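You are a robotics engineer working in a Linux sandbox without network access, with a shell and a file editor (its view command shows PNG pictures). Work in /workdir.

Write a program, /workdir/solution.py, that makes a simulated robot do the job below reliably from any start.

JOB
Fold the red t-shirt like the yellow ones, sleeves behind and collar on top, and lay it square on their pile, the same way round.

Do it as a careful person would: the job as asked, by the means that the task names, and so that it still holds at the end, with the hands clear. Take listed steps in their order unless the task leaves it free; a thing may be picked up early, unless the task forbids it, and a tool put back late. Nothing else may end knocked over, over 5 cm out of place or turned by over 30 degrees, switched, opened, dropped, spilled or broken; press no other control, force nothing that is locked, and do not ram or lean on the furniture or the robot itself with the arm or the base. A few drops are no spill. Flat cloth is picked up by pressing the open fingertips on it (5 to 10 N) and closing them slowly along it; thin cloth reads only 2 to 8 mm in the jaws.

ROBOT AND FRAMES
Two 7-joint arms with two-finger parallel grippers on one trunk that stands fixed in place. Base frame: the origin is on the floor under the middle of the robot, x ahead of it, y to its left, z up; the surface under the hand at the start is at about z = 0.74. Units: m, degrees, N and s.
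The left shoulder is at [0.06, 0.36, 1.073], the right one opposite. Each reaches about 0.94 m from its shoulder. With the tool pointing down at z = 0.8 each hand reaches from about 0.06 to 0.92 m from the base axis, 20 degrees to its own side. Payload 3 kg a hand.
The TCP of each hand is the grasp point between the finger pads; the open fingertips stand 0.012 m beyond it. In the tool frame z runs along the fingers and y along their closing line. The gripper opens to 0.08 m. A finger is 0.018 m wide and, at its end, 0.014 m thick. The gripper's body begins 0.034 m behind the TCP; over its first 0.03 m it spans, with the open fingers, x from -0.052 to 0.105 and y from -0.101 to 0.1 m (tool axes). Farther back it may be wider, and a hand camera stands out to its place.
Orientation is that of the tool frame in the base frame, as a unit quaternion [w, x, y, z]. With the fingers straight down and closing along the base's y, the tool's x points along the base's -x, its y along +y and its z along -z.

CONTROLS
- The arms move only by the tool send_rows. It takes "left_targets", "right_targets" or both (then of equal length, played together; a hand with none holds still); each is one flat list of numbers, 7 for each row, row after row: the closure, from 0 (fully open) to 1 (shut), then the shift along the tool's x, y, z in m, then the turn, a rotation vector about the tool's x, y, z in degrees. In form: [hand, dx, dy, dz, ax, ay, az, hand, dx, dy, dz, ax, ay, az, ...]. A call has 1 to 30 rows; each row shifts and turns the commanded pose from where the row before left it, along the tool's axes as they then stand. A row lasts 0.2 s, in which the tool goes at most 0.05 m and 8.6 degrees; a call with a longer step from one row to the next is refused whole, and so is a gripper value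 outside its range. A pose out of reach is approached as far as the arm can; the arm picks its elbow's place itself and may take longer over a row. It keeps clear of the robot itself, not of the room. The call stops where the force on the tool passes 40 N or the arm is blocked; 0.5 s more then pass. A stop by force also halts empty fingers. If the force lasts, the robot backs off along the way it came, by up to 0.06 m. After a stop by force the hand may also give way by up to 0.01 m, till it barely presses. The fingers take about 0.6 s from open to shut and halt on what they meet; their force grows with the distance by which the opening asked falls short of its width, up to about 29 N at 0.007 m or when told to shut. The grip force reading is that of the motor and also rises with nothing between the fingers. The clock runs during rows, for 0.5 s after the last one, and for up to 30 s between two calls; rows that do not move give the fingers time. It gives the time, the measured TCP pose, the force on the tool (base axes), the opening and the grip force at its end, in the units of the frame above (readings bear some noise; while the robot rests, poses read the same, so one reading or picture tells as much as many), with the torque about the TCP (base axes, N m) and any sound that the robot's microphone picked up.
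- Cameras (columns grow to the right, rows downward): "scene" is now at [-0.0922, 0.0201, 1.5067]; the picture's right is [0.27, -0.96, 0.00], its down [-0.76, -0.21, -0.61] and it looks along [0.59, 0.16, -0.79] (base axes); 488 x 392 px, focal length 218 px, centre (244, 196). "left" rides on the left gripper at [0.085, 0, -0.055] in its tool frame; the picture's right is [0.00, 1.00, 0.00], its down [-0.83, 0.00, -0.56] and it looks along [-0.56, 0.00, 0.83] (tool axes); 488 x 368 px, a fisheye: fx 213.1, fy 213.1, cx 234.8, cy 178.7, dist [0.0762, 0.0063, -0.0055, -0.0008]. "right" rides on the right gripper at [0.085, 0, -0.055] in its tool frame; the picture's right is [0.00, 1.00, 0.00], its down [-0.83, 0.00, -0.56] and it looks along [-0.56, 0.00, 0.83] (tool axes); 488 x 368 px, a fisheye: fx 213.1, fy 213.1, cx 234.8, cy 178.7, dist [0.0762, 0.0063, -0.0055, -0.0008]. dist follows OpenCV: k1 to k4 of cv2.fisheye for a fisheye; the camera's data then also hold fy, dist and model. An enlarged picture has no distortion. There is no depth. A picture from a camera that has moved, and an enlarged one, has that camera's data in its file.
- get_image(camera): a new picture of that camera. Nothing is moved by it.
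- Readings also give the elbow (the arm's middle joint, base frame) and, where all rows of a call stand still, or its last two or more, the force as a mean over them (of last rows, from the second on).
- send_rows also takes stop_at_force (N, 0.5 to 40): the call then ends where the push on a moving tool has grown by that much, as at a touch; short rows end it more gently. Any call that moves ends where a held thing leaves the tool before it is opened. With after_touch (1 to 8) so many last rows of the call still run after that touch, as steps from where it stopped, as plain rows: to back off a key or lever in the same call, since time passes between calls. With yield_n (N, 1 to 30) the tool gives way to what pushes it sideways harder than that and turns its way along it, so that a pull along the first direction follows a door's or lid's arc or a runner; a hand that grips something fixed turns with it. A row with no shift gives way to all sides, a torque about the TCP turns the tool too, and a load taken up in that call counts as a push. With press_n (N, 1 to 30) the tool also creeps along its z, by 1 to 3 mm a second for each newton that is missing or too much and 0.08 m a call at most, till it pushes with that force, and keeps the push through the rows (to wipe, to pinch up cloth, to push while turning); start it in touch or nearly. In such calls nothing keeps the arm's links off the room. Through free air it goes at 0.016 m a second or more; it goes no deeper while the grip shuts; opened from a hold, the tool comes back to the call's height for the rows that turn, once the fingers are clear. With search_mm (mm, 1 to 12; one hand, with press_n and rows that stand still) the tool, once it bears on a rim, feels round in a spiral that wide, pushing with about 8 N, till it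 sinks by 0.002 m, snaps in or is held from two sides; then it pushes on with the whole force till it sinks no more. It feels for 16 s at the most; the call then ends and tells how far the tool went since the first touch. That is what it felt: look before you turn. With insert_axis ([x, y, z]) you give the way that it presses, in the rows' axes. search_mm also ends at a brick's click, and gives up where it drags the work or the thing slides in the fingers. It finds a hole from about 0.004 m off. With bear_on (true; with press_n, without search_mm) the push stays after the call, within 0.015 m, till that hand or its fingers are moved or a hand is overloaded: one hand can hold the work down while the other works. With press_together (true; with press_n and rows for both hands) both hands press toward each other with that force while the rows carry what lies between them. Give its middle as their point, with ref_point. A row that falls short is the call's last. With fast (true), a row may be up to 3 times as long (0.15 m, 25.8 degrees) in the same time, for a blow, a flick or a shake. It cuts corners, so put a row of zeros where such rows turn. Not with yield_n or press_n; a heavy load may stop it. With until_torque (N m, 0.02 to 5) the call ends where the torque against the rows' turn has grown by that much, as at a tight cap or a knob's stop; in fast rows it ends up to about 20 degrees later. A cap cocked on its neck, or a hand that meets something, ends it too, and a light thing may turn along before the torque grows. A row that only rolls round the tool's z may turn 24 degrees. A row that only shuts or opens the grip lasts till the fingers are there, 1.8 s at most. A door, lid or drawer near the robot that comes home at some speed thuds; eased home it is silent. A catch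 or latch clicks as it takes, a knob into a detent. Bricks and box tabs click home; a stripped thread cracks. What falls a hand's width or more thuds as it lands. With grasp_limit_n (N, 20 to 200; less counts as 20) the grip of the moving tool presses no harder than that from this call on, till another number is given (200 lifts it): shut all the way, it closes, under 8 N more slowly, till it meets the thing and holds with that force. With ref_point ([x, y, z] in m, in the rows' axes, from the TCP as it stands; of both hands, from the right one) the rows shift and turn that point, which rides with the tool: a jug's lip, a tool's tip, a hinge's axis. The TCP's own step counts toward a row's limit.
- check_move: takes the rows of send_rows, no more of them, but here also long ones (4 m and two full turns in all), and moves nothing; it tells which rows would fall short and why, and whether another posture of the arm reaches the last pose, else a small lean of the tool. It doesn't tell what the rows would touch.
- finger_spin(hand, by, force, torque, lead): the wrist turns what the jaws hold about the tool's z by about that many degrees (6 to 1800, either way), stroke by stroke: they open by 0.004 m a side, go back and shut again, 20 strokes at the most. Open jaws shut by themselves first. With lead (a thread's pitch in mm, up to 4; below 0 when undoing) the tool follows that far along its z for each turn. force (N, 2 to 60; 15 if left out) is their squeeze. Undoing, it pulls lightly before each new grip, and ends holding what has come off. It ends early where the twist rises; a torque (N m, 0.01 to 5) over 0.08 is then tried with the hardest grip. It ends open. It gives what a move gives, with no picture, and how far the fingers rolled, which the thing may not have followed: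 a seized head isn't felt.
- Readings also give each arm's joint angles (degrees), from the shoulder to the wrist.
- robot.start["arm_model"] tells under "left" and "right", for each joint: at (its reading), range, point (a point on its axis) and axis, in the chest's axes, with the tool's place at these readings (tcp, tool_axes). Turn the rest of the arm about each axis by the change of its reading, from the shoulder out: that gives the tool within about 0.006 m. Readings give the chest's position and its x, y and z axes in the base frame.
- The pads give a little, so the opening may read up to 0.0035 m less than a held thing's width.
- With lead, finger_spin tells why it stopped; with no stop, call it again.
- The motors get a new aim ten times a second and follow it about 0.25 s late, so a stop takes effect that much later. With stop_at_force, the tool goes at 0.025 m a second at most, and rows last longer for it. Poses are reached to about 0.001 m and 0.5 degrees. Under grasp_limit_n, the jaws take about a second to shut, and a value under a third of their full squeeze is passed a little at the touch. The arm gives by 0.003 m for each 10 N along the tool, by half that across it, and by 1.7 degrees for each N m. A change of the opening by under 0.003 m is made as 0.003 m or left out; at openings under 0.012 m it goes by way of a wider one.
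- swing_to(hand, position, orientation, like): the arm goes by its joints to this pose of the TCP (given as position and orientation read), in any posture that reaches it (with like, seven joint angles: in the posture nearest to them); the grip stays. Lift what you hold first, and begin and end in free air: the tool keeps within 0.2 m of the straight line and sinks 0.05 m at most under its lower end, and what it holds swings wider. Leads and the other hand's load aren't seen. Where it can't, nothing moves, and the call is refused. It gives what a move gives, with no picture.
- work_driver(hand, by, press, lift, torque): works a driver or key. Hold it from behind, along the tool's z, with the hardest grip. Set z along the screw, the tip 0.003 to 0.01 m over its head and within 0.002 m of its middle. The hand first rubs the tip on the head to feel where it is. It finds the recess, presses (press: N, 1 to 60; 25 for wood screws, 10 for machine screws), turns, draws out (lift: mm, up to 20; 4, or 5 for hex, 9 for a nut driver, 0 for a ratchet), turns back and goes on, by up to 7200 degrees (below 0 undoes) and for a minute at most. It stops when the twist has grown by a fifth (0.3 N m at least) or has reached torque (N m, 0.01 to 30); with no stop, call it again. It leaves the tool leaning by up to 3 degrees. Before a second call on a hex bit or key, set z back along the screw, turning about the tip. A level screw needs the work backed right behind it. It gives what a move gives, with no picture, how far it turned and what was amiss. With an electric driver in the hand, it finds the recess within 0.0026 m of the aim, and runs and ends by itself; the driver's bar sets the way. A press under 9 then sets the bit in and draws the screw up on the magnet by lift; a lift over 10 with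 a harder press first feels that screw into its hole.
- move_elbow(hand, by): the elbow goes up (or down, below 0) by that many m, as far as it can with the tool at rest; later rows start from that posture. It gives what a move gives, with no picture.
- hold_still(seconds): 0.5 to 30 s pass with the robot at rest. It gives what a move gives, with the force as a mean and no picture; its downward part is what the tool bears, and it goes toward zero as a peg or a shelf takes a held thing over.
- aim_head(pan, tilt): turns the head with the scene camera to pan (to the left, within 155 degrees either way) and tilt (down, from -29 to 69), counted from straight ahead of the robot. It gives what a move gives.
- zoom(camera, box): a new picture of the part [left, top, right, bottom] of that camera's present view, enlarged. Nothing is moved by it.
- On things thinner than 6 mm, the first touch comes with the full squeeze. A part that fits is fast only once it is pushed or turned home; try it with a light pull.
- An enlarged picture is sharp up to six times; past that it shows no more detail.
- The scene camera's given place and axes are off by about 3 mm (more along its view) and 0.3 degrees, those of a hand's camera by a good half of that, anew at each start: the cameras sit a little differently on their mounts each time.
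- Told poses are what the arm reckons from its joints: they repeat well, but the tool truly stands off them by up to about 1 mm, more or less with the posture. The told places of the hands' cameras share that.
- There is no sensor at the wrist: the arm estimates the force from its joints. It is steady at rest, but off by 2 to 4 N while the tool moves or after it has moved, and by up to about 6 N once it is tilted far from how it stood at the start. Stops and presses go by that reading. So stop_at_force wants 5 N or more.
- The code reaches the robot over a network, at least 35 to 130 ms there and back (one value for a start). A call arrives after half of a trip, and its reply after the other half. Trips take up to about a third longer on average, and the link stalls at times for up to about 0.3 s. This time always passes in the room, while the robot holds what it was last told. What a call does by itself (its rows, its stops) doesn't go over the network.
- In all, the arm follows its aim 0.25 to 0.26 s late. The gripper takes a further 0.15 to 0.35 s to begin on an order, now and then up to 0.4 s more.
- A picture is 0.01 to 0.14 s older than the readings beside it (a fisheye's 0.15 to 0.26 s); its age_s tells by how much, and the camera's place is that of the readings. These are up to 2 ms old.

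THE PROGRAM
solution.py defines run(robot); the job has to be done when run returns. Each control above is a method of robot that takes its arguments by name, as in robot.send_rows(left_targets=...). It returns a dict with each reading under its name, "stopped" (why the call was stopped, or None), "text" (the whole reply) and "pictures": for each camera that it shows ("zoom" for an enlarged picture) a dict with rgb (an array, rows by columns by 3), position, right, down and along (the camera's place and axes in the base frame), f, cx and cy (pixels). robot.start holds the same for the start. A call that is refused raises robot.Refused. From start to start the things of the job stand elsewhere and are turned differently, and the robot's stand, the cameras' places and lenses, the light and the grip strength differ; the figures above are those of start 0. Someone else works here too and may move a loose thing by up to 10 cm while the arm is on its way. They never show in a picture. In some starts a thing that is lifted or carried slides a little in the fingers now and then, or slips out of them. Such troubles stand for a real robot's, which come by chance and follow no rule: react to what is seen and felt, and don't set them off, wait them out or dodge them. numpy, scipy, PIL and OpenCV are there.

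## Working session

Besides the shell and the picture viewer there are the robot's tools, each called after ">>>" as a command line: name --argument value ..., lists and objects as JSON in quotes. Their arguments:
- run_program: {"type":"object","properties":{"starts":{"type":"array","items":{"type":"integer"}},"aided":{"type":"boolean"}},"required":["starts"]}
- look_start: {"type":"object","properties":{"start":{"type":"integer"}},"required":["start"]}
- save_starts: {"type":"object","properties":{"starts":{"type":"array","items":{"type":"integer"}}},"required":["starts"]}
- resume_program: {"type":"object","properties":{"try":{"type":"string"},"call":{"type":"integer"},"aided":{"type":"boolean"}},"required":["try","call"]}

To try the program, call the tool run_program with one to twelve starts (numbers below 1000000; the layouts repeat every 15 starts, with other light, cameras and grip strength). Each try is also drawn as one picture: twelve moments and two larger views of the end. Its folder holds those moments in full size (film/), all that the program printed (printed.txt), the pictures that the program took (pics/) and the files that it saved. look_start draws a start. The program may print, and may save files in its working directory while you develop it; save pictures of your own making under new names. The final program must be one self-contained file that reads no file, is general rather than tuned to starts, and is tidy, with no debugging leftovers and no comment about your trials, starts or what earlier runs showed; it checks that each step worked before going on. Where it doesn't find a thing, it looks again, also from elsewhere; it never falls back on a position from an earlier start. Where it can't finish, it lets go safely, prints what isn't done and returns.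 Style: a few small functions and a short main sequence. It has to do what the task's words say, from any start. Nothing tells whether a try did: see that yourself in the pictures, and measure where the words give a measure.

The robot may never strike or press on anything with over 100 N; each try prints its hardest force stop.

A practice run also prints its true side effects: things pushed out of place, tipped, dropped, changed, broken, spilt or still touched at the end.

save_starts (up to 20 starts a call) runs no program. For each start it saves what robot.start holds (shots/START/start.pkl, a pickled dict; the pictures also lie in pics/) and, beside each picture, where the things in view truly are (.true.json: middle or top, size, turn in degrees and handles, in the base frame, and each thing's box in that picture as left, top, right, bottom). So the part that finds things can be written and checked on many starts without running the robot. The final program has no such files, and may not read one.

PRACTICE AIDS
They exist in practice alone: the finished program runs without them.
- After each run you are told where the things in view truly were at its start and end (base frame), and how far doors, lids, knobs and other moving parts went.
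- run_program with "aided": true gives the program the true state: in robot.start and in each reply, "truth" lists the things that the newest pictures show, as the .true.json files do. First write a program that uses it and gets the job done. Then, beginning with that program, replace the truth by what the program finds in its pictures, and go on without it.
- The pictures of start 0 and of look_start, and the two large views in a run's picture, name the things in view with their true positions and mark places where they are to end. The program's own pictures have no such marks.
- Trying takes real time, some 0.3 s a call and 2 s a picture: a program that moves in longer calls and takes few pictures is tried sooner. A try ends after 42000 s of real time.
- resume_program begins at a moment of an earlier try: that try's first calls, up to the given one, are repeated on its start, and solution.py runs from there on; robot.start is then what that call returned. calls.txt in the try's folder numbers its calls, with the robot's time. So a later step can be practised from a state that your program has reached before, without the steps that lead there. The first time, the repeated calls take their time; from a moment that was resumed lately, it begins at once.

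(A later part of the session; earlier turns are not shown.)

>>> run_program --starts '[15,16,17,18,19,21,22,23,24,25,27,28]' --aided true

```text
start 15: the program ran to its end; ended at 176 s after 99 calls; force stops 0; side effects: none; picture: runs/008_start15/film.png
truly, at the start (base frame, m): small red t-shirt middle [0.537, 0.089, 0.742], its own corners (two of the hem, then the upper outer ends) [[0.328, -0.105, 0.742], [0.287, 0.225, 0.742], [0.62, 0.354, 0.743], [0.682, -0.147, 0.743]], the middle of its top edge [0.738, 0.114, 0.742], 100% lying open; folded yellow t-shirt middle [0.556, -0.37, 0.771], turned -105.0 degrees; folded yellow t-shirt middle [0.566, -0.37, 0.75], turned -107.0 degrees
truly, at the end (base frame, m): small red t-shirt middle [0.55, -0.367, 0.795], its own corners (two of the hem, then the upper outer ends) [[0.632, -0.375, 0.797], [0.605, -0.437, 0.79], [0.59, -0.339, 0.803], [0.546, -0.339, 0.791]], the middle of its top edge [0.656, -0.409, 0.783], 27% lying open; folded yellow t-shirt middle [0.555, -0.385, 0.771], turned -102.0 degrees; folded yellow t-shirt middle [0.565, -0.374, 0.75], turned -107.0 degrees
truly, parts that move: small spray bottle trigger turns from 0 (shut) to 20 (open) degrees: -0 at the start, -0 to -0 on the way, -0 at the end

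start 16: the program ran to its end; ended at 144 s after 88 calls; force stops 1, the hardest at 40 N; side effects: none; picture: runs/008_start16/film.png
truly, at the start (base frame, m): small red t-shirt middle [0.494, 0.025, 0.742], its own corners (two of the hem, then the upper outer ends) [[0.241, -0.106, 0.742], [0.289, 0.223, 0.742], [0.644, 0.258, 0.743], [0.571, -0.241, 0.743]], the middle of its top edge [0.695, -0.004, 0.742], 100% lying open; folded yellow t-shirt middle [0.403, -0.41, 0.771], turned -74.0 degrees; folded yellow t-shirt middle [0.413, -0.398, 0.75], turned -77.0 degrees
truly, at the end (base frame, m): small red t-shirt middle [0.386, -0.414, 0.784], its own corners (two of the hem, then the upper outer ends) [[0.444, -0.338, 0.771], [0.467, -0.438, 0.798], [0.411, -0.376, 0.788], [0.351, -0.317, 0.746]], the middle of its top edge [0.501, -0.396, 0.783], 29% lying open; folded yellow t-shirt middle [0.412, -0.466, 0.771], turned -69.0 degrees; folded yellow t-shirt middle [0.417, -0.439, 0.75], turned -75.0 degrees

start 17: the program ran to its end; ended at 131 s after 79 calls; force stops 1, the hardest at 40 N; side effects: none; picture: runs/008_start17/film.png
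truly, at the start (base frame, m): small red t-shirt middle [0.553, -0.068, 0.742], its own corners (two of the hem, then the upper outer ends) [[0.325, -0.238, 0.742], [0.319, 0.095, 0.742], [0.663, 0.187, 0.743], [0.672, -0.318, 0.743]], the middle of its top edge [0.756, -0.064, 0.742], 100% lying open; folded yellow t-shirt middle [0.497, -0.513, 0.771], turned -85.0 degrees; folded yellow t-shirt middle [0.509, -0.505, 0.75], turned -87.0 degrees
truly, at the end (base frame, m): small red t-shirt middle [0.487, -0.522, 0.791], its own corners (two of the hem, then the upper outer ends) [[0.57, -0.46, 0.791], [0.59, -0.553, 0.794], [0.513, -0.507, 0.793], [0.48, -0.469, 0.789]], the middle of its top edge [0.596, -0.518, 0.788], 28% lying open; folded yellow t-shirt middle [0.512, -0.528, 0.75], turned -86.0 degrees; folded yellow t-shirt middle [0.503, -0.556, 0.771], turned -83.0 degrees

start 18: the program ran to its end; ended at 57 s after 37 calls; force stops 0; side effects: none; picture: runs/008_start18/film.png
truly, at the start (base frame, m): small red t-shirt middle [0.502, 0.029, 0.742], its own corners (two of the hem, then the upper outer ends) [[0.297, -0.17, 0.742], [0.249, 0.16, 0.742], [0.579, 0.296, 0.743], [0.653, -0.204, 0.743]], the middle of its top edge [0.703, 0.059, 0.742], 100% lying open; folded yellow t-shirt middle [0.522, -0.341, 0.771], turned -80.0 degrees; folded yellow t-shirt middle [0.532, -0.329, 0.75], turned -82.0 degrees
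truly, at the end (base frame, m): small red t-shirt middle [0.496, 0.032, 0.749], its own corners (two of the hem, then the upper outer ends) [[0.275, -0.032, 0.767], [0.278, 0.015, 0.761], [0.628, 0.018, 0.756], [0.611, 0.082, 0.771]], the middle of its top edge [0.695, 0.056, 0.742], 50% lying open; folded yellow t-shirt middle [0.521, -0.341, 0.771], turned -80.0 degrees; folded yellow t-shirt middle [0.532, -0.329, 0.75], turned -82.0 degrees; small spray bottle trigger middle [0.915, -0.581, 0.92], turned to -0.0 degrees (shut 0.0, open 20.0)
truly, parts that move: small spray bottle trigger turns from 0 (shut) to 20 (open) degrees: -0 at the start, -0 to -0 on the way, -0 at the end
Not done: it found no way there; nothing moved

start 19: the program ran to its end; ended at 145 s after 84 calls; force stops 1, the hardest at 40 N; side effects: none; picture: runs/008_start19/film.png
truly, at the start (base frame, m): small red t-shirt middle [0.522, 0.0, 0.742], its own corners (two of the hem, then the upper outer ends) [[0.264, -0.121, 0.742], [0.325, 0.206, 0.742], [0.681, 0.227, 0.743], [0.589, -0.269, 0.743]], the middle of its top edge [0.721, -0.037, 0.742], 100% lying open; folded yellow t-shirt middle [0.432, -0.544, 0.771], turned -83.0 degrees; folded yellow t-shirt middle [0.443, -0.534, 0.75], turned -86.0 degrees
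truly, at the end (base frame, m): small red t-shirt middle [0.42, -0.547, 0.789], its own corners (two of the hem, then the upper outer ends) [[0.504, -0.505, 0.792], [0.505, -0.59, 0.794], [0.442, -0.511, 0.794], [0.447, -0.57, 0.788]], the middle of its top edge [0.53, -0.539, 0.783], 27% lying open; folded yellow t-shirt middle [0.44, -0.587, 0.771], turned -80.0 degrees; folded yellow t-shirt middle [0.448, -0.568, 0.75], turned -84.0 degrees

start 21: the program ran to its end; ended at 127 s after 78 calls; force stops 1, the hardest at 40 N; side effects: none; picture: runs/008_start21/film.png
truly, at the start (base frame, m): small red t-shirt middle [0.565, 0.046, 0.742], its own corners (two of the hem, then the upper outer ends) [[0.357, -0.149, 0.742], [0.314, 0.181, 0.742], [0.647, 0.311, 0.743], [0.711, -0.19, 0.743]], the middle of its top edge [0.766, 0.072, 0.742], 100% lying open; folded yellow t-shirt middle [0.402, -0.435, 0.771], turned -78.0 degrees; folded yellow t-shirt middle [0.413, -0.422, 0.75], turned -80.0 degrees
truly, at the end (base frame, m): small red t-shirt middle [0.388, -0.446, 0.792], its own corners (two of the hem, then the upper outer ends) [[0.478, -0.39, 0.79], [0.474, -0.453, 0.795], [0.403, -0.408, 0.801], [0.374, -0.383, 0.786]], the middle of its top edge [0.494, -0.422, 0.788], 27% lying open; folded yellow t-shirt middle [0.407, -0.474, 0.771], turned -74.0 degrees; folded yellow t-shirt middle [0.415, -0.452, 0.75], turned -80.0 degrees

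start 22: the program ran to its end; ended at 132 s after 75 calls; force stops 0; side effects: none; picture: runs/008_start22/film.png
truly, at the start (base frame, m): small red t-shirt middle [0.547, -0.022, 0.742], its own corners (two of the hem, then the upper outer ends) [[0.4, -0.267, 0.742], [0.268, 0.038, 0.742], [0.552, 0.255, 0.743], [0.752, -0.208, 0.743]], the middle of its top edge [0.733, 0.058, 0.742], 100% lying open; folded yellow t-shirt middle [0.44, -0.491, 0.771], turned -66.0 degrees; folded yellow t-shirt middle [0.447, -0.485, 0.75], turned -68.0 degrees
truly, at the end (base frame, m): small red t-shirt middle [0.541, -0.021, 0.748], its own corners (two of the hem, then the upper outer ends) [[0.358, -0.136, 0.753], [0.328, -0.081, 0.76], [0.645, -0.034, 0.754], [0.625, 0.065, 0.757]], the middle of its top edge [0.725, 0.044, 0.742], 51% lying open; folded yellow t-shirt middle [0.44, -0.491, 0.771], turned -66.0 degrees; folded yellow t-shirt middle [0.447, -0.485, 0.75], turned -68.0 degrees
Not done: the sides are not folded in

start 23: the program crashed; ended at 0 s after 0 calls; force stops 0; side effects: none; picture: runs/008_start23/film.png
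truly, at the start (base frame, m): small red t-shirt middle [0.505, 0.008, 0.742], its own corners (two of the hem, then the upper outer ends) [[0.294, -0.184, 0.742], [0.256, 0.147, 0.742], [0.591, 0.272, 0.743], [0.648, -0.23, 0.743]], the middle of its top edge [0.707, 0.031, 0.742], 100% lying open
truly, at the end (base frame, m): small red t-shirt middle [0.505, 0.008, 0.742], its own corners (two of the hem, then the upper outer ends) [[0.294, -0.184, 0.742], [0.256, 0.147, 0.742], [0.591, 0.272, 0.743], [0.648, -0.23, 0.743]], the middle of its top edge [0.707, 0.031, 0.742], 100% lying open
Traceback (most recent call last):
  File "solution.py", line 640, in run
    y = max([x for x in t if 'yellow' in x['name']], key=lambda x: x['centre'][2]); say('layout', n, 'true pile', y['centre'], y['yaw'] + 90)
ValueError: max() iterable argument is empty

start 24: the program ran to its end; ended at 125 s after 74 calls; force stops 1, the hardest at 40 N; side effects: none; picture: runs/008_start24/film.png
truly, at the start (base frame, m): small red t-shirt middle [0.536, -0.095, 0.742], its own corners (two of the hem, then the upper outer ends) [[0.307, -0.265, 0.742], [0.302, 0.068, 0.742], [0.647, 0.159, 0.743], [0.655, -0.345, 0.743]], the middle of its top edge [0.739, -0.092, 0.742], 100% lying open; folded yellow t-shirt middle [0.455, -0.49, 0.771], turned -66.0 degrees; folded yellow t-shirt middle [0.462, -0.483, 0.75], turned -68.0 degrees
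truly, at the end (base frame, m): small red t-shirt middle [0.438, -0.489, 0.786], its own corners (two of the hem, then the upper outer ends) [[0.507, -0.397, 0.785], [0.539, -0.479, 0.8], [0.434, -0.48, 0.787], [0.409, -0.448, 0.782]], the middle of its top edge [0.539, -0.46, 0.799], 28% lying open; folded yellow t-shirt middle [0.467, -0.525, 0.771], turned -61.0 degrees; folded yellow t-shirt middle [0.468, -0.507, 0.75], turned -67.0 degrees

start 25: the program ran to its end; ended at 131 s after 77 calls; force stops 1, the hardest at 40 N; side effects: none; picture: runs/008_start25/film.png
truly, at the start (base frame, m): small red t-shirt middle [0.539, -0.004, 0.742], its own corners (two of the hem, then the upper outer ends) [[0.301, -0.16, 0.742], [0.315, 0.172, 0.742], [0.665, 0.243, 0.743], [0.643, -0.261, 0.743]], the middle of its top edge [0.742, -0.013, 0.742], 100% lying open; folded yellow t-shirt middle [0.395, -0.374, 0.771], turned -108.0 degrees; folded yellow t-shirt middle [0.404, -0.372, 0.75], turned -111.0 degrees
truly, at the end (base frame, m): small red t-shirt middle [0.385, -0.367, 0.796], its own corners (two of the hem, then the upper outer ends) [[0.473, -0.377, 0.792], [0.441, -0.437, 0.795], [0.44, -0.346, 0.798], [0.37, -0.292, 0.789]], the middle of its top edge [0.483, -0.413, 0.783], 26% lying open; folded yellow t-shirt middle [0.391, -0.391, 0.771], turned -106.0 degrees; folded yellow t-shirt middle [0.404, -0.373, 0.75], turned -111.0 degrees
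truly, parts that move: small spray bottle trigger turns from 0 (shut) to 20 (open) degrees: -0 at the start, -0 to -0 on the way, -0 at the end

start 27: the program ran to its end; ended at 146 s after 90 calls; force stops 1, the hardest at 40 N; side effects: none; picture: runs/008_start27/film.png
truly, at the start (base frame, m): small red t-shirt middle [0.599, 0.054, 0.742], its own corners (two of the hem, then the upper outer ends) [[0.374, -0.12, 0.742], [0.362, 0.213, 0.742], [0.705, 0.311, 0.743], [0.722, -0.194, 0.743]], the middle of its top edge [0.802, 0.062, 0.742], 100% lying open; folded yellow t-shirt middle [0.431, -0.437, 0.771], turned -79.0 degrees; folded yellow t-shirt middle [0.442, -0.425, 0.75], turned -81.0 degrees
truly, at the end (base frame, m): small red t-shirt middle [0.427, -0.449, 0.793], its own corners (two of the hem, then the upper outer ends) [[0.506, -0.4, 0.791], [0.51, -0.467, 0.793], [0.443, -0.393, 0.795], [0.467, -0.439, 0.787]], the middle of its top edge [0.532, -0.432, 0.783], 26% lying open; folded yellow t-shirt middle [0.436, -0.466, 0.771], turned -78.0 degrees; folded yellow t-shirt middle [0.443, -0.431, 0.75], turned -81.0 degrees

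start 28: the program ran to its end; ended at 154 s after 85 calls; force stops 1, the hardest at 40 N; side effects: none; picture: runs/008_start28/film.png
truly, at the start (base frame, m): small red t-shirt middle [0.479, -0.087, 0.742], its own corners (two of the hem, then the upper outer ends) [[0.24, -0.242, 0.742], [0.256, 0.09, 0.742], [0.606, 0.159, 0.743], [0.582, -0.345, 0.743]], the middle of its top edge [0.682, -0.097, 0.742], 100% lying open; folded yellow t-shirt middle [0.463, -0.485, 0.771], turned -78.0 degrees; folded yellow t-shirt middle [0.473, -0.473, 0.75], turned -80.0 degrees
truly, at the end (base frame, m): small red t-shirt middle [0.472, -0.487, 0.79], its own corners (two of the hem, then the upper outer ends) [[0.397, -0.542, 0.792], [0.374, -0.448, 0.785], [0.425, -0.482, 0.787], [0.488, -0.541, 0.79]], the middle of its top edge [0.37, -0.527, 0.783], 30% lying open; folded yellow t-shirt middle [0.473, -0.473, 0.75], turned -80.0 degrees; folded yellow t-shirt middle [0.471, -0.526, 0.771], turned -81.0 degrees
truly, parts that move: small spray bottle trigger turns from 0 (shut) to 20 (open) degrees: -0 at the start, -0 to -0 on the way, -0 at the end
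```

```bash
cd /workdir && ls runs | tail -30 && cat dev/main.py
```

```text
006_start12
006_start14
006_start2
006_start5
006_start6
006_start7
007_start0
007_start1
007_start10
007_start12
007_start14
007_start2
007_start3
007_start4
007_start5
007_start6
007_start7
007_start8
008_start15
008_start16
008_start17
008_start18
008_start19
008_start21
008_start22
008_start23
008_start24
008_start25
008_start27
008_start28
"""Fold the red t-shirt like the yellow ones and lay it square on their pile.

The shirt lies on its front. Both hands fold its sides in and its collar over onto its hem.
The right hand then turns the bundle round on the table and draws it up onto the pile.
Places are (x, y) in the base frame, heights count from the table, angles are in degrees.
"""
from collections import namedtuple

import cv2
import numpy as np
from scipy.spatial.transform import Rotation

TABLE = 0.74
SHOULDER = {"left": np.array([0.06, 0.36]), "right": np.array([0.06, -0.36])}
SIDE = {"left": 1, "right": -1}
REACH = (0.44, 0.76)  # easy distances of an upright hand from its shoulder, seen from above
WRIST = 0.21          # from the TCP to the wrist
FINGERTIP = 0.012     # from the TCP to the fingertips
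OPEN = 0.08
UPRIGHT = np.zeros(2)

# lean points to where the wrist leans, and is as long as the angle by which it does.
Pose = namedtuple("Pose", "xy height yaw lean opening")
# A hand's hold on an edge: out points away from the cloth, along the fingers' closing line.
Grip = namedtuple("Grip", "edge out yaw lean")
# The outer finger starts so far inside the edge, and travels so far toward the inner one.
Pinch = namedtuple("Pinch", "inside gather thickness force")

FLAT_PINCH = Pinch(0.006, 0.033, 0.003, 7)
SHOULDER_PINCH = Pinch(0.005, 0.034, 0.005, 7)
BUNDLE_PINCH = Pinch(-0.006, 0.05, 0.008, 9)
SH = dict(inset=0.02, dip=5, lean=8, end=0.04, short=0.03)
OPT = dict(pinch={}, spin=10, turn="press", nudge=6)


class NotDone(Exception):
    """The job cannot be finished."""


def unit(angle):
    return np.array([np.cos(np.radians(angle)), np.sin(np.radians(angle))])


def heading(vector):
    return np.degrees(np.arctan2(vector[1], vector[0]))


def wrap(angle, period=360):
    return (angle + period / 2) % period - period / 2


def turned(vector, angle):
    return np.linalg.norm(vector) * unit(heading(vector) + angle)


# ---------------------------------------------------------------- moving

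def position(pose):
    return np.append(pose.xy, TABLE + pose.height)


def orientation(yaw, lean):
    tilt = Rotation.from_rotvec([-lean[1], lean[0], 0], degrees=True)
    return tilt * Rotation.from_euler("yz", [180, yaw], degrees=True)


def distance(a, b):
    return np.linalg.norm(position(a) - position(b))


def row(a, b):
    """The row of send_rows that leads from one pose to the next."""
    back = orientation(a.yaw, a.lean).inv()
    turn = (back * orientation(b.yaw, b.lean)).as_rotvec(degrees=True)
    return [np.clip(1 - b.opening / OPEN, 0, 1), *back.apply(position(b) - position(a)), *turn]


def easy_lean(hand, xy, toward):
    """A lean along the given line that keeps the wrist at an easy distance from its shoulder."""
    def strain(angle):
        span = np.linalg.norm(xy + WRIST * np.sin(np.radians(angle)) * unit(toward) - SHOULDER[hand])
        return abs(span - np.clip(span, *REACH)) + 1e-4 * abs(angle)
    return min(range(-18, 19), key=strain) * unit(toward)


class Arms:
    """The two arms, moved through lists of poses."""

    def __init__(self, robot):
        self.robot, self.readings = robot, dict(robot.start)
        self.aim = {hand: Pose(None, None, 0, UPRIGHT, OPEN) for hand in SIDE}

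    def pose(self, hand):
        """The measured pose, with the opening last asked for."""
        x, y, z = self.readings[hand + "_position"]
        tool = Rotation.from_quat(np.roll(self.readings[hand + "_orientation"], -1))
        up = tool.apply([0, 0, -1])
        lean = np.degrees(np.arccos(min(up[2], 1))) * unit(heading(up))
        aim = self.aim[hand]
        yaw = aim.yaw - (orientation(aim.yaw, lean).inv() * tool).as_rotvec(degrees=True)[2]
        return Pose(np.array([x, y]), z - TABLE, yaw, lean, aim.opening)

    def holds(self, hand):
        return self.aim[hand].opening == 0 and self.readings[hand + "_width"] > 0.001

    def move(self, ways, step=0.045, **options):
        """Take each hand through its poses, in step with the other. False if cut short."""
        paths = {hand: [self.pose(hand)] for hand in ways}
        for goals in zip(*ways.values()):
            legs = [(path[-1], goal) for path, goal in zip(paths.values(), goals)]
            count = 1 + int(max(max(distance(a, b) / step, np.hypot(b.yaw - a.yaw, np.linalg.norm(b.lean - a.lean)) / 7.5)
                                for a, b in legs))
            for path, (a, b) in zip(paths.values(), legs):
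                path += [Pose(*((1 - t) * p + t * q for p, q in zip(a, b))) for t in np.linspace(0, 1, count + 1)[1:]]
        for first in range(0, len(path) - 1, 30):
            if not self.play({hand: path[first:first + 31] for hand, path in paths.items()}, options):
                return False
        return True

    def play(self, paths, options):
        targets = {hand + "_targets": [float(v) for a, b in zip(path, path[1:]) for v in row(a, b)]
                   for hand, path in paths.items()}
        self.readings.update(self.robot.send_rows(**targets, **options))
        self.aim.update({hand: path[-1] for hand, path in paths.items()})
        slack = 0.04 if "press_n" in options else 0.012
        return not self.readings["stopped"] and all(distance(self.pose(hand), self.aim[hand]) < slack for hand in paths)

    def progress(self, ways):
        """The number of the pose in these ways at which the hands stand."""
        return int(np.argmin(np.sum([[distance(self.pose(hand), pose) for pose in way] for hand, way in ways.items()], 0)))


def let_go(arms, directions, opening=0.02, sweep=0.04):
    """Open a little, stroke the pinched pleat out in the given direction, and rise."""
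    ways = {}
    for hand, direction in directions.items():
        here = arms.pose(hand)._replace(opening=opening)
        ways[hand] = [here._replace(xy=here.xy + share * sweep * unit(direction)) for share in (0, 0, 0.25, 0.5, 0.75, 1)]
        ways[hand].append(ways[hand][-1]._replace(height=here.height + 0.08))
    arms.move(ways)


def park(arms):
    """Lift both hands clear of the cloth and out of the head camera's view."""
    now = {hand: arms.pose(hand) for hand in SIDE}
    middle = (now["left"].xy[1] + now["right"].xy[1]) / 2
    ways, homes = {}, {}
    for hand, side in SIDE.items():
        x, y = now[hand].xy
        apart = np.array([max(x, 0.4), middle + side * max(side * (y - middle), 0.12)])
        homes[hand] = Pose(np.array([0.6, side * 0.32]), 0.27, 0, UPRIGHT, max(now[hand].opening, 0.02))
        ways[hand] = [now[hand]._replace(xy=apart, height=max(now[hand].height, 0.16)), homes[hand]]
    arrived = arms.move(ways)
    for hand, home in homes.items():
        joints = np.abs(arms.readings[hand + "_joint angles"])
        if not arrived or joints[[0, 2, 4]].max() > 60:
            quaternion = np.roll(orientation(home.yaw, home.lean).as_quat(), 1)
            arms.readings.update(arms.robot.swing_to(hand=hand, position=position(home).tolist(),
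                                                     orientation=quaternion.tolist(), like=[0, 5, 0, 120, 0, 55, 0]))
            arms.aim[hand] = home


# ---------------------------------------------------------------- seeing

def project(picture, xy, height):
    """The pixels at which these places show in a picture."""
    ray = np.concatenate([xy, np.full(xy.shape[:-1] + (1,), TABLE + height)], -1) - picture["position"]
    x, y, z = (ray @ picture[axis] for axis in ("right", "down", "along"))
    if "dist" in picture:
        radius = np.hypot(x, y) + 1e-12
        angle = np.arctan2(radius, z)
        scale = angle * np.polyval([*picture["dist"][::-1], 1], angle ** 2) / radius
    else:
        scale = 1 / np.maximum(z, 1e-6)
    return np.stack([picture["cx"] + picture["f"] * scale * x, picture["cy"] + picture["f"] * scale * y], -1)


def colour_mask(rgb, colour):
    r, g, b = cv2.split(cv2.GaussianBlur(rgb.astype(np.float32), (0, 0), 0.8) + 2)
    if colour == "red":
        return (r * b > 1.35 * g * g) & (g < 0.56 * r)
    return (r * b < 0.68 * g * g) & (b < 0.55 * g) & (g < r)


def plan_view(picture, colour, centre, half, height, cell=0.001):
    """Seen from above on a square grid: where the colour is, and what the picture covers."""
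    ticks = np.arange(-half, half + cell / 2, cell)
    pixels = project(picture, np.dstack(np.meshgrid(ticks, ticks)) + centre, height).astype(np.float32)
    seen = np.all((pixels > 1) & (pixels < np.array(picture["rgb"].shape[1::-1]) - 2), -1)
    if "dist" in picture:  # leave out the gripper and the lens's rim
        offset = (pixels - [picture["cx"], picture["cy"]]) / picture["f"]
        seen &= (offset[..., 1] < 0.22) & (np.linalg.norm(offset, axis=-1) < 1.05)
    mask = cv2.remap(colour_mask(picture["rgb"], colour).astype(np.float32), pixels, None, cv2.INTER_LINEAR)
    return (mask > 0.5) & seen, seen


def outline(picture, colour, centre, half, height, cell=0.001):
    """The outline of the largest patch of a colour, or None if none is as large as a garment."""
    mask = plan_view(picture, colour, centre, half, height, cell)[0].astype(np.uint8)
    mask = cv2.morphologyEx(mask, cv2.MORPH_OPEN, np.ones((3, 3), np.uint8))
    contours = cv2.findContours(mask, cv2.RETR_EXTERNAL, cv2.CHAIN_APPROX_NONE)[0]
    contours = [contour for contour in contours if cv2.contourArea(contour) * cell ** 2 > 0.012]
    return max(contours, key=cv2.contourArea)[:, 0] * cell + centre - half if contours else None


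def look(robot, camera, colour, height):
    """Find a colour in a camera's view, and trace its outline in an enlarged picture."""
    picture = robot.get_image(camera=camera)["pictures"][camera]
    points = outline(picture, colour, np.array([0.6, -0.1]), 0.75, height, 0.004)
    if points is None:
        return None
    pixels = project(picture, points, height)
    box = *np.maximum(pixels.min(0) - 12, 0), *np.minimum(pixels.max(0) + 12, picture["rgb"].shape[1::-1])
    enlarged = robot.zoom(camera=camera, box=[int(v) for v in box])["pictures"]["zoom"]
    return outline(enlarged, colour, (points.min(0) + points.max(0)) / 2, np.ptp(points, axis=0).max() / 2 + 0.04, height)


def find(arms, colour, height):
    """Look for a garment with the head camera, turning the head if it doesn't show."""
    for pan in (None, 0, -35, 35):
        if pan is not None:
            park(arms)
            arms.robot.aim_head(pan=pan, tilt=55)
        points = look(arms.robot, "scene", colour, height)
        if points is not None:
            return points
    raise NotDone(f"no {colour} t-shirt is in sight")


def look_down(arms, xy, colour, height):
    """Look at a garment from straight above with the right hand's camera."""
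    for _ in range(3):
        arms.move({"right": [Pose(xy + [0.05, 0], height + 0.24, 0, np.array([25, 0]), OPEN)]})
        points = look(arms.robot, "right", colour, height)
        seen = find(arms, colour, height) if points is None else points
        middle = (seen.min(0) + seen.max(0)) / 2
        if points is not None and np.linalg.norm(middle - xy) < 0.04:
            return points
        xy = middle
    raise NotDone(f"the {colour} t-shirt can't be seen from above")


def hull(points):
    corners = cv2.convexHull(points.astype(np.float32))[:, 0].astype(float)
    return np.vstack([np.linspace(a, b, 1 + int(1000 * np.linalg.norm(b - a)), endpoint=False)
                      for a, b in zip(corners, np.roll(corners, -1, 0))])


class Shape:
    """A garment's outline in its own axes: u runs toward the collar and v to the left of that."""

    def __init__(self, points, about):
        edges = heading((np.roll(points, -12, 0) - np.roll(points, 12, 0)).T)
        yaw = max(range(90), key=lambda angle: np.exp(-(wrap(edges - angle, 90) / 4) ** 2).sum())
        off = wrap(edges - yaw, 90)
        self.yaw = about + wrap(yaw + off[abs(off) < 8].mean() - about, 90)
        self.points, self.along, self.across = points, unit(self.yaw), unit(self.yaw + 90)
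        self.u, self.v = points @ self.along, points @ self.across
        self.length, self.width = np.ptp(self.u), np.ptp(self.v)
        self.middle = self.xy(self.u.min() + self.length / 2, self.v.min() + self.width / 2)

    def xy(self, u, v):
        return u * self.along + v * self.across

    def top(self, v, within=0.004):
        """How far the outline reaches toward the collar at v."""
        return self.u[abs(self.v - v) < within].max(initial=self.u.min())

    def neck(self):
        """The v of the collar's middle, between its two tips."""
        tips = self.v[self.u > self.u.max() - 0.012]
        return (tips.min() + tips.max()) / 2

    def notch(self):
        """How deep the neck's notch is, if the collar is at the end that u points to."""
        v = self.middle @ self.across
        return min(self.top(v - 0.05, 0.02), self.top(v + 0.05, 0.02)) - self.top(v)

    def rim(self, corner, reach, toward):
        """The point of the outline at this distance from a corner, on the given side of it."""
        ring = self.points[abs(np.linalg.norm(self.points - corner, axis=1) - reach) < 0.002]
        return ring[np.argmax(ring @ toward)]


def by_collar(points):
    """The shape of a garment whose collar shows in its outline."""
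    return max((Shape(points, about) for about in (0, 90, 180, -90)), key=Shape.notch)


def edge_shift(picture, shape, xy, height, half, slack=0.025):
    """How far a hand's camera shows the cloth near xy to lie from its outline; None if it doesn't fit."""
    red, seen = plan_view(picture, "red", xy, half, height)
    ignored = cv2.dilate(plan_view(picture, "yellow", xy, half, height)[0].astype(np.uint8), np.ones((7, 7), np.uint8))
    votes = np.where(red, 1, -1) * (seen & (ignored == 0))
    expected = np.full(np.add(red.shape, round(2000 * slack)), -1, np.float32)
    cv2.fillPoly(expected, [np.round((shape.points - xy + half + slack) * 1000).astype(np.int32)], 1)
    fits = cv2.matchTemplate(expected, votes.astype(np.float32), cv2.TM_CCORR) / max(np.count_nonzero(votes), 1)
    ticks = slack - np.arange(len(fits)) / 1000
    shifts = np.dstack(np.meshgrid(ticks, ticks)).reshape(-1, 2)
    best = np.argmax(fits.ravel() - 0.1 / half ** 2 * (shifts ** 2).sum(1))
    return shifts[best] if fits.flat[best] > 0.8 and abs(shifts[best]).max() < slack - 0.002 else None


def see_pile(arms, xy, height):
    """The pile's shape; its rounded edges are widest a little below its top."""
    return by_collar(look_down(arms, xy, "yellow", height - 0.01))


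def survey_pile(arms):
    """Feel how high the pile is, and see its shape from above."""
    points = look_down(arms, find(arms, "yellow", 0.03).mean(0), "yellow", 0.03)
    above = Pose(points.mean(0), 0.13, 0, easy_lean("right", points.mean(0), 0) / 2, 0.03)
    arms.move({"right": [above]})
    arms.move({"right": [above._replace(height=FINGERTIP)]}, step=0.005, stop_at_force=7)
    height = arms.pose("right").height - FINGERTIP
    if not 0.008 < height < 0.11:
        raise NotDone("the top of the pile was not felt")
    arms.move({"right": [above]})
    return see_pile(arms, above.xy, height), height


# ---------------------------------------------------------------- handling cloth

def pinch_once(arms, shape, grips, how, view):
    """Hover, correct the aim by the hands' cameras, press on the cloth and gather its edge."""
    ways, shifts = {}, {}
    for hand, grip in grips.items():
        tips = grip.edge - (how.inside + how.gather / 2) * unit(grip.out)
        hover = Pose(tips + FINGERTIP * np.radians(grip.lean), how.thickness + 0.045, grip.yaw, grip.lean, how.gather)
        ways[hand] = [hover._replace(height=0.1), hover, hover]
    if not arms.move(ways):
        return None
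    for hand, grip in grips.items():
        picture = arms.robot.get_image(camera=hand)["pictures"][hand]
        shifts[hand] = edge_shift(picture, shape, grip.edge, how.thickness, view)
        if shifts[hand] is None:
            return None
        hover = ways[hand][-1]
        ways[hand] = [hover._replace(xy=hover.xy + shifts[hand], height=how.thickness + rise) for rise in (0.027, 0.018)]
    if not arms.move(ways):
        return None
    # The hand follows the closing fingers, so that the inner one stays where it is.
    openings = [how.gather] * 4 + [*np.linspace(how.gather, 0.01, int(how.gather / 0.0065) + 1)] + [0] * 4
    for hand, grip in grips.items():
        here = arms.pose(hand)
        ways[hand] = [here._replace(xy=here.xy - (how.gather - max(before, 0.004)) / 2 * unit(grip.out), opening=opening)
                      for before, opening in zip(openings, openings[1:])]
    arms.move(ways, press_n=how.force, **OPT["pinch"])
    return shifts


def pinch(arms, shape, grips, how, view=0.05):
    """Pinch the cloth with each of these hands; an empty one tries again with a wider bite.

    Gives where each hand then stands on the shape, or None, with the hands open, if the cloth
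    wasn't there or wasn't caught.
    """
    holds = {}
    for _ in range(3):
        shifts = pinch_once(arms, shape, {hand: grips[hand] for hand in grips if hand not in holds}, how, view)
        if shifts is None:
            break
        holds.update({hand: arms.pose(hand).xy - shift for hand, shift in shifts.items() if arms.holds(hand)})
        if len(holds) == len(grips):
            return holds
        how = how._replace(inside=how.inside + 0.003, gather=how.gather + 0.007)
    let_go(arms, {hand: grip.out for hand, grip in grips.items()}, sweep=0)
    return None


def slide(arms, xy, height, yaw, shift, turn, force):
    """Press the right hand's open fingertips on the cloth, and shift and turn it under them."""
    start = Pose(xy, height + 0.027, yaw, UPRIGHT, OPEN)
    if arms.move({"right": [start._replace(height=height + 0.09), start]}):
        end = start._replace(xy=xy + shift, yaw=yaw + turn)
        arms.move({"right": [start] * 6 + [end]}, step=0.012, press_n=force)
    here = arms.pose("right")
    arms.move({"right": [here._replace(height=here.height + 0.09)]})


# ---------------------------------------------------------------- folding

def loose_edges(shirt, side, line):
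    """Grips on the sleeve and the hem's corner, as far as they stick out past a fold line."""
    out = side * (shirt.v - line)
    upper = shirt.u > shirt.u.min() + 0.45 * shirt.length
    far, near = ("left", "right")[::side]
    grips = {}
    for hand, part, end, reach in ((far, upper, 1, 0.037), (near, ~upper, -1, 0.016)):
        loose = part & (out > 0.015)
        if loose.any():
            corner = shirt.points[loose][np.argmax((out + 0.2 * end * shirt.u)[loose])]
            first, edge, last = (shirt.rim(corner, r, -end * shirt.along) for r in (0.01, reach, 0.055))
            slant = np.clip(wrap(heading(last - first) - shirt.yaw, 180), -35, 35)
            landing = edge - 2 * (edge @ shirt.across - line) * shirt.across
            lean = easy_lean(hand, landing, shirt.yaw + slant)
            grips[hand] = Grip(edge, shirt.yaw + side * 90 + slant, shirt.yaw + slant, lean)
    return grips


def fold_flap(arms, shirt, side, line, grips):
    """Carry one side of the shirt over the fold line."""
    holds = pinch(arms, shirt, grips, FLAT_PINCH)
    if holds is None:
        return
    ways, strokes = {}, {}
    for hand, grip in grips.items():
        start, slant = arms.pose(hand), grip.yaw - shirt.yaw
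        slack = 0.016 if SIDE[hand] == side else 0.007
        radius = max(side * (holds[hand] @ shirt.across - line) - slack, 0.005)
        ways[hand] = [Pose(start.xy + side * radius * (np.cos(t) - 1) * shirt.across,
                           0.017 + 0.019 * t / np.pi + 0.75 * radius * np.sin(t),
                           shirt.yaw + slant * np.cos(t), turned(grip.lean, slant * (np.cos(t) - 1)), 0)
                      for t in np.linspace(0, np.pi, 13)[1:]]
        strokes[hand] = shirt.yaw - side * 90 - slant
    if not arms.move(ways):  # what one hand has lost is folded in afterwards
        done = arms.progress(ways)
        arms.move({hand: way[done:] for hand, way in ways.items()})
    let_go(arms, strokes)


def fold_sides(arms, width):
    """Fold the sides and sleeves onto the back till nothing sticks out; gives the strip's shape."""
    park(arms)
    shirt = by_collar(find(arms, "red", 0.003))
    if abs(wrap(shirt.yaw)) > 50:
        raise NotDone("the red t-shirt's collar doesn't point away from the robot")
    for _ in range(7):
        for side in (1, -1):
            line = shirt.neck() + side * width / 2
            grips = loose_edges(shirt, side, line)
            if grips:
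                break
        else:
            return shirt
        fold_flap(arms, shirt, side, line, grips)
        park(arms)
        shirt = Shape(find(arms, "red", 0.003), shirt.yaw)
    raise NotDone("the sides are not folded in")


def spare_reach(hand, xy, direction):
    """How far a hand can go on from xy in this direction; below 0 if xy is out of its reach."""
    arm = xy - SHOULDER[hand]
    return np.sqrt(REACH[1] ** 2 - (arm @ unit(direction + 90)) ** 2) - arm @ unit(direction)


def shoulder_grips(strip):
    upper = strip.v[strip.u > strip.u.max() - 0.06]
    grips = {}
    for hand, side in SIDE.items():
        v = (upper.min() + upper.max()) / 2 + side * max(np.ptp(upper) / 2 - SH["inset"], 0.062)
        lean = SH["dip"] * strip.along + SH["lean"] * side * strip.across
        grips[hand] = Grip(strip.xy(strip.top(v), v), strip.yaw, strip.yaw - side * 90, lean)
    return grips


def fold_over(arms, strip):
    """Carry the shoulders over onto the hem; False, with the strip laid out again, if that fails."""
    grips = shoulder_grips(strip)
    hem = strip.u < strip.u.min() + 0.04
    hem_middle = strip.xy(strip.u.min(), (strip.v[hem].min() + strip.v[hem].max()) / 2)
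    spare = min(spare_reach(hand, grip.edge, strip.yaw) for hand, grip in grips.items())
    if spare < -0.042:
        slide(arms, hem_middle + 0.03 * strip.along, 0.003, strip.yaw, (spare + 0.02) * strip.along, 0, 8)
        return False
    holds = pinch(arms, strip, grips, SHOULDER_PINCH)
    if holds is None:
        return False
    # The strip is first drawn away from the robot, so that the hands end in easy reach.
    draw = np.clip(min(0.4 - hem_middle[0], spare + 0.095), 0, 0.15) * strip.along
    sideways = (hem_middle - (grips["left"].edge + grips["right"].edge) / 2) @ strip.across * strip.across
    ways = {}
    for hand, side in SIDE.items():
        start, spread = arms.pose(hand), SH["lean"] * side * strip.across
        radius = (holds[hand] @ strip.along - strip.u.min() - SH["short"]) / 2
        ways[hand] = [start._replace(height=0.028)]
        ways[hand] += [Pose(start.xy + draw + radius * (np.cos(t) - 1) * strip.along + sideways * t / np.pi,
                            0.028 + (SH["end"] - 0.026) * t / np.pi + 0.72 * radius * np.sin(t), start.yaw,
                            spread - 14 * max(np.cos(t), 0) * strip.along, 0)
                       for t in np.linspace(0, np.pi, 19)]
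    if arms.move(ways, step=0.035) and all(map(arms.holds, SIDE)):
        let_go(arms, dict.fromkeys(SIDE, strip.yaw + 180), sweep=0.05)
        return True
    done = arms.progress(ways)
    arms.move({hand: way[done:0:-1] + [way[1]] for hand, way in ways.items()}, step=0.035)
    let_go(arms, dict.fromkeys(SIDE, strip.yaw), sweep=0.02)
    return False


def fold_in_half(arms, strip, pile):
    """Fold the strip so that its collar lies on top; gives the bundle's shape."""
    for _ in range(5):
        folded = fold_over(arms, strip)
        park(arms)
        points = find(arms, "red", 0.008 if folded else 0.003)
        strip = Shape(points, strip.yaw)
        if strip.length < 1.5 * pile.length:
            break
    if not folded or abs(strip.length - pile.length) > 0.05 or abs(strip.width - pile.width) > 0.05:
        raise NotDone("the shirt is not folded to the pile's size")
    return Shape(hull(points), strip.yaw + 180)


# ---------------------------------------------------------------- stacking

def edge_grip(hand, bundle, direction, out, yaw, landing=None):
    """The grip by which a bundle trails straight when it is drawn in this direction."""
    rays = bundle.points - bundle.middle
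    edge = bundle.points[np.argmin(abs(wrap(heading(rays.T) - direction)))]
    lean = UPRIGHT if landing is None else easy_lean(hand, landing, yaw)
    return Grip(edge, out, yaw, lean + 5 * unit(out))


def tow(arms, hand, bundle, grip, track, heights, opening=0.03):
    """Pinch the bundle's edge and draw it along a track of middles and turns; False if it was lost."""
    holds = pinch(arms, bundle, {hand: grip}, BUNDLE_PINCH, view=0.12)
    if holds is None:
        return False
    start, lever = arms.pose(hand), holds[hand] - bundle.middle
    shift = start.xy - holds[hand]
    way = [Pose(middle + turned(lever, turn) + shift * (1 - share), start.height + height, start.yaw + turn, turned(start.lean, turn), 0)
           for (middle, turn), height, share in zip(track, heights, np.linspace(0, 1, len(track)))]
    arrived = arms.move({hand: way}, step=0.025) and arms.holds(hand)
    let_go(arms, {hand: grip.out + track[-1][1]}, opening, 0.045 if arrived else 0)
    return arrived


def approach(pile):
    """The direction in which the bundle is drawn onto the pile: from its left, but not along the table's edge."""
    return max(angle for angle in pile.yaw - 90 - np.arange(30) if (pile.middle - 0.33 * unit(angle))[0] > 0.37 or angle < pile.yaw - 108)


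def turn_round(arms, bundle, pile):
    """Bring the bundle beside the pile, the same way round."""
    turn = wrap(pile.yaw - bundle.yaw + 90) - 90
    if OPT["turn"] == "press" or abs(turn) < 60:
        goal = pile.middle - 0.33 * unit(approach(pile))
        slide(arms, bundle.middle, 0.008, wrap(bundle.yaw - 90) + 90 - 40 * (abs(turn) > 60), goal - bundle.middle, turn, OPT["spin"])
        return
    turn %= 360
    direction = wrap(bundle.yaw + 180 - np.degrees(np.arctan2(bundle.width, bundle.length)))
    pivot = bundle.middle - 0.05 * unit(direction) + OPT["turn"] * unit(direction + 90)
    track = [(pivot + turned(bundle.middle - pivot, t), t) for t in np.linspace(0, turn, 26)]
    tow(arms, "left", bundle, edge_grip("left", bundle, direction, direction, direction - 90), track, np.r_[np.full(24, 0.012), 0.008, 0.004])


def draw_onto_pile(arms, bundle, pile, height):
    """Draw the bundle by its right edge up onto the pile; False if it was lost on the way."""
    last, turn = approach(pile), wrap(pile.yaw - bundle.yaw)
    first, goal = last - turn, pile.middle + 0.012 * unit(last)
    # The bundle trails like a cart whose axle lies behind its middle.
    a, b = bundle.middle - 0.07 * unit(first), goal - 0.2 * unit(last)
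    span, t = np.linalg.norm(b - a), np.linspace(0, 1, 15)[:, None]
    axle = ((1 - t) ** 2 * ((1 + 2 * t) * a + t * span * unit(first)) + t ** 2 * ((3 - 2 * t) * b - (1 - t) * span * unit(last)))
    axle = np.vstack([axle, np.linspace(b, goal - 0.07 * unit(last), 8)[1:]])
    headings = np.r_[first, heading(np.gradient(axle, axis=0)[1:].T)]
    track = [(xy + 0.07 * unit(angle), wrap(angle - first)) for xy, angle in zip(axle, headings)]
    to_go = [np.linalg.norm(goal - middle) for middle, _ in track]
    heights = np.interp(to_go, [0, 0.03, 0.11, 0.22, 0.32], [height + 0.004, height + 0.012, height + 0.042, height + 0.042, 0.012])
    grip = edge_grip("right", bundle, first, bundle.yaw - 90, wrap(bundle.yaw), goal - 0.05 * unit(last))
    return tow(arms, "right", bundle, grip, track, heights)


def put_on_pile(arms, bundle, pile, height):
    """Turn the bundle round and draw it onto the pile; gives the pile's shape as last seen."""
    for _ in range(6):
        if abs(wrap(pile.yaw - bundle.yaw)) > 15:
            turn_round(arms, bundle, pile)
        else:
            pile = see_pile(arms, pile.middle, height)
            if draw_onto_pile(arms, bundle, pile, height):
                return pile
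        park(arms)
        bundle = Shape(hull(find(arms, "red", 0.008)), pile.yaw)
    raise NotDone("the folded shirt is not on the pile")


def square_up(arms, pile, height):
    """Nudge the bundle till its edges lie on the pile's."""
    for attempt in range(3):
        bundle = Shape(hull(look_down(arms, pile.middle, "red", height + 0.008)), pile.yaw)
        shift, turn = pile.middle - bundle.middle, pile.yaw - bundle.yaw
        if attempt and np.linalg.norm(shift) < 0.008 and abs(turn) < 3 or attempt == 2:
            break
        slide(arms, bundle.middle, height + 0.008, wrap(bundle.yaw), shift, turn, OPT["nudge"])
    if np.linalg.norm(shift) > 0.02 or abs(turn) > 8:
        raise NotDone("the folded shirt doesn't lie square on the pile")


def run(robot):
    arms = Arms(robot)
    try:
        pile, height = survey_pile(arms)
        strip = fold_sides(arms, pile.width)
        bundle = fold_in_half(arms, strip, pile)
        pile = put_on_pile(arms, bundle, pile, height)
        square_up(arms, pile, height)
    except (NotDone, robot.Refused) as reason:
        print("Not done:", reason)
        let_go(arms, dict.fromkeys(SIDE, 0), sweep=0)
    park(arms)
```

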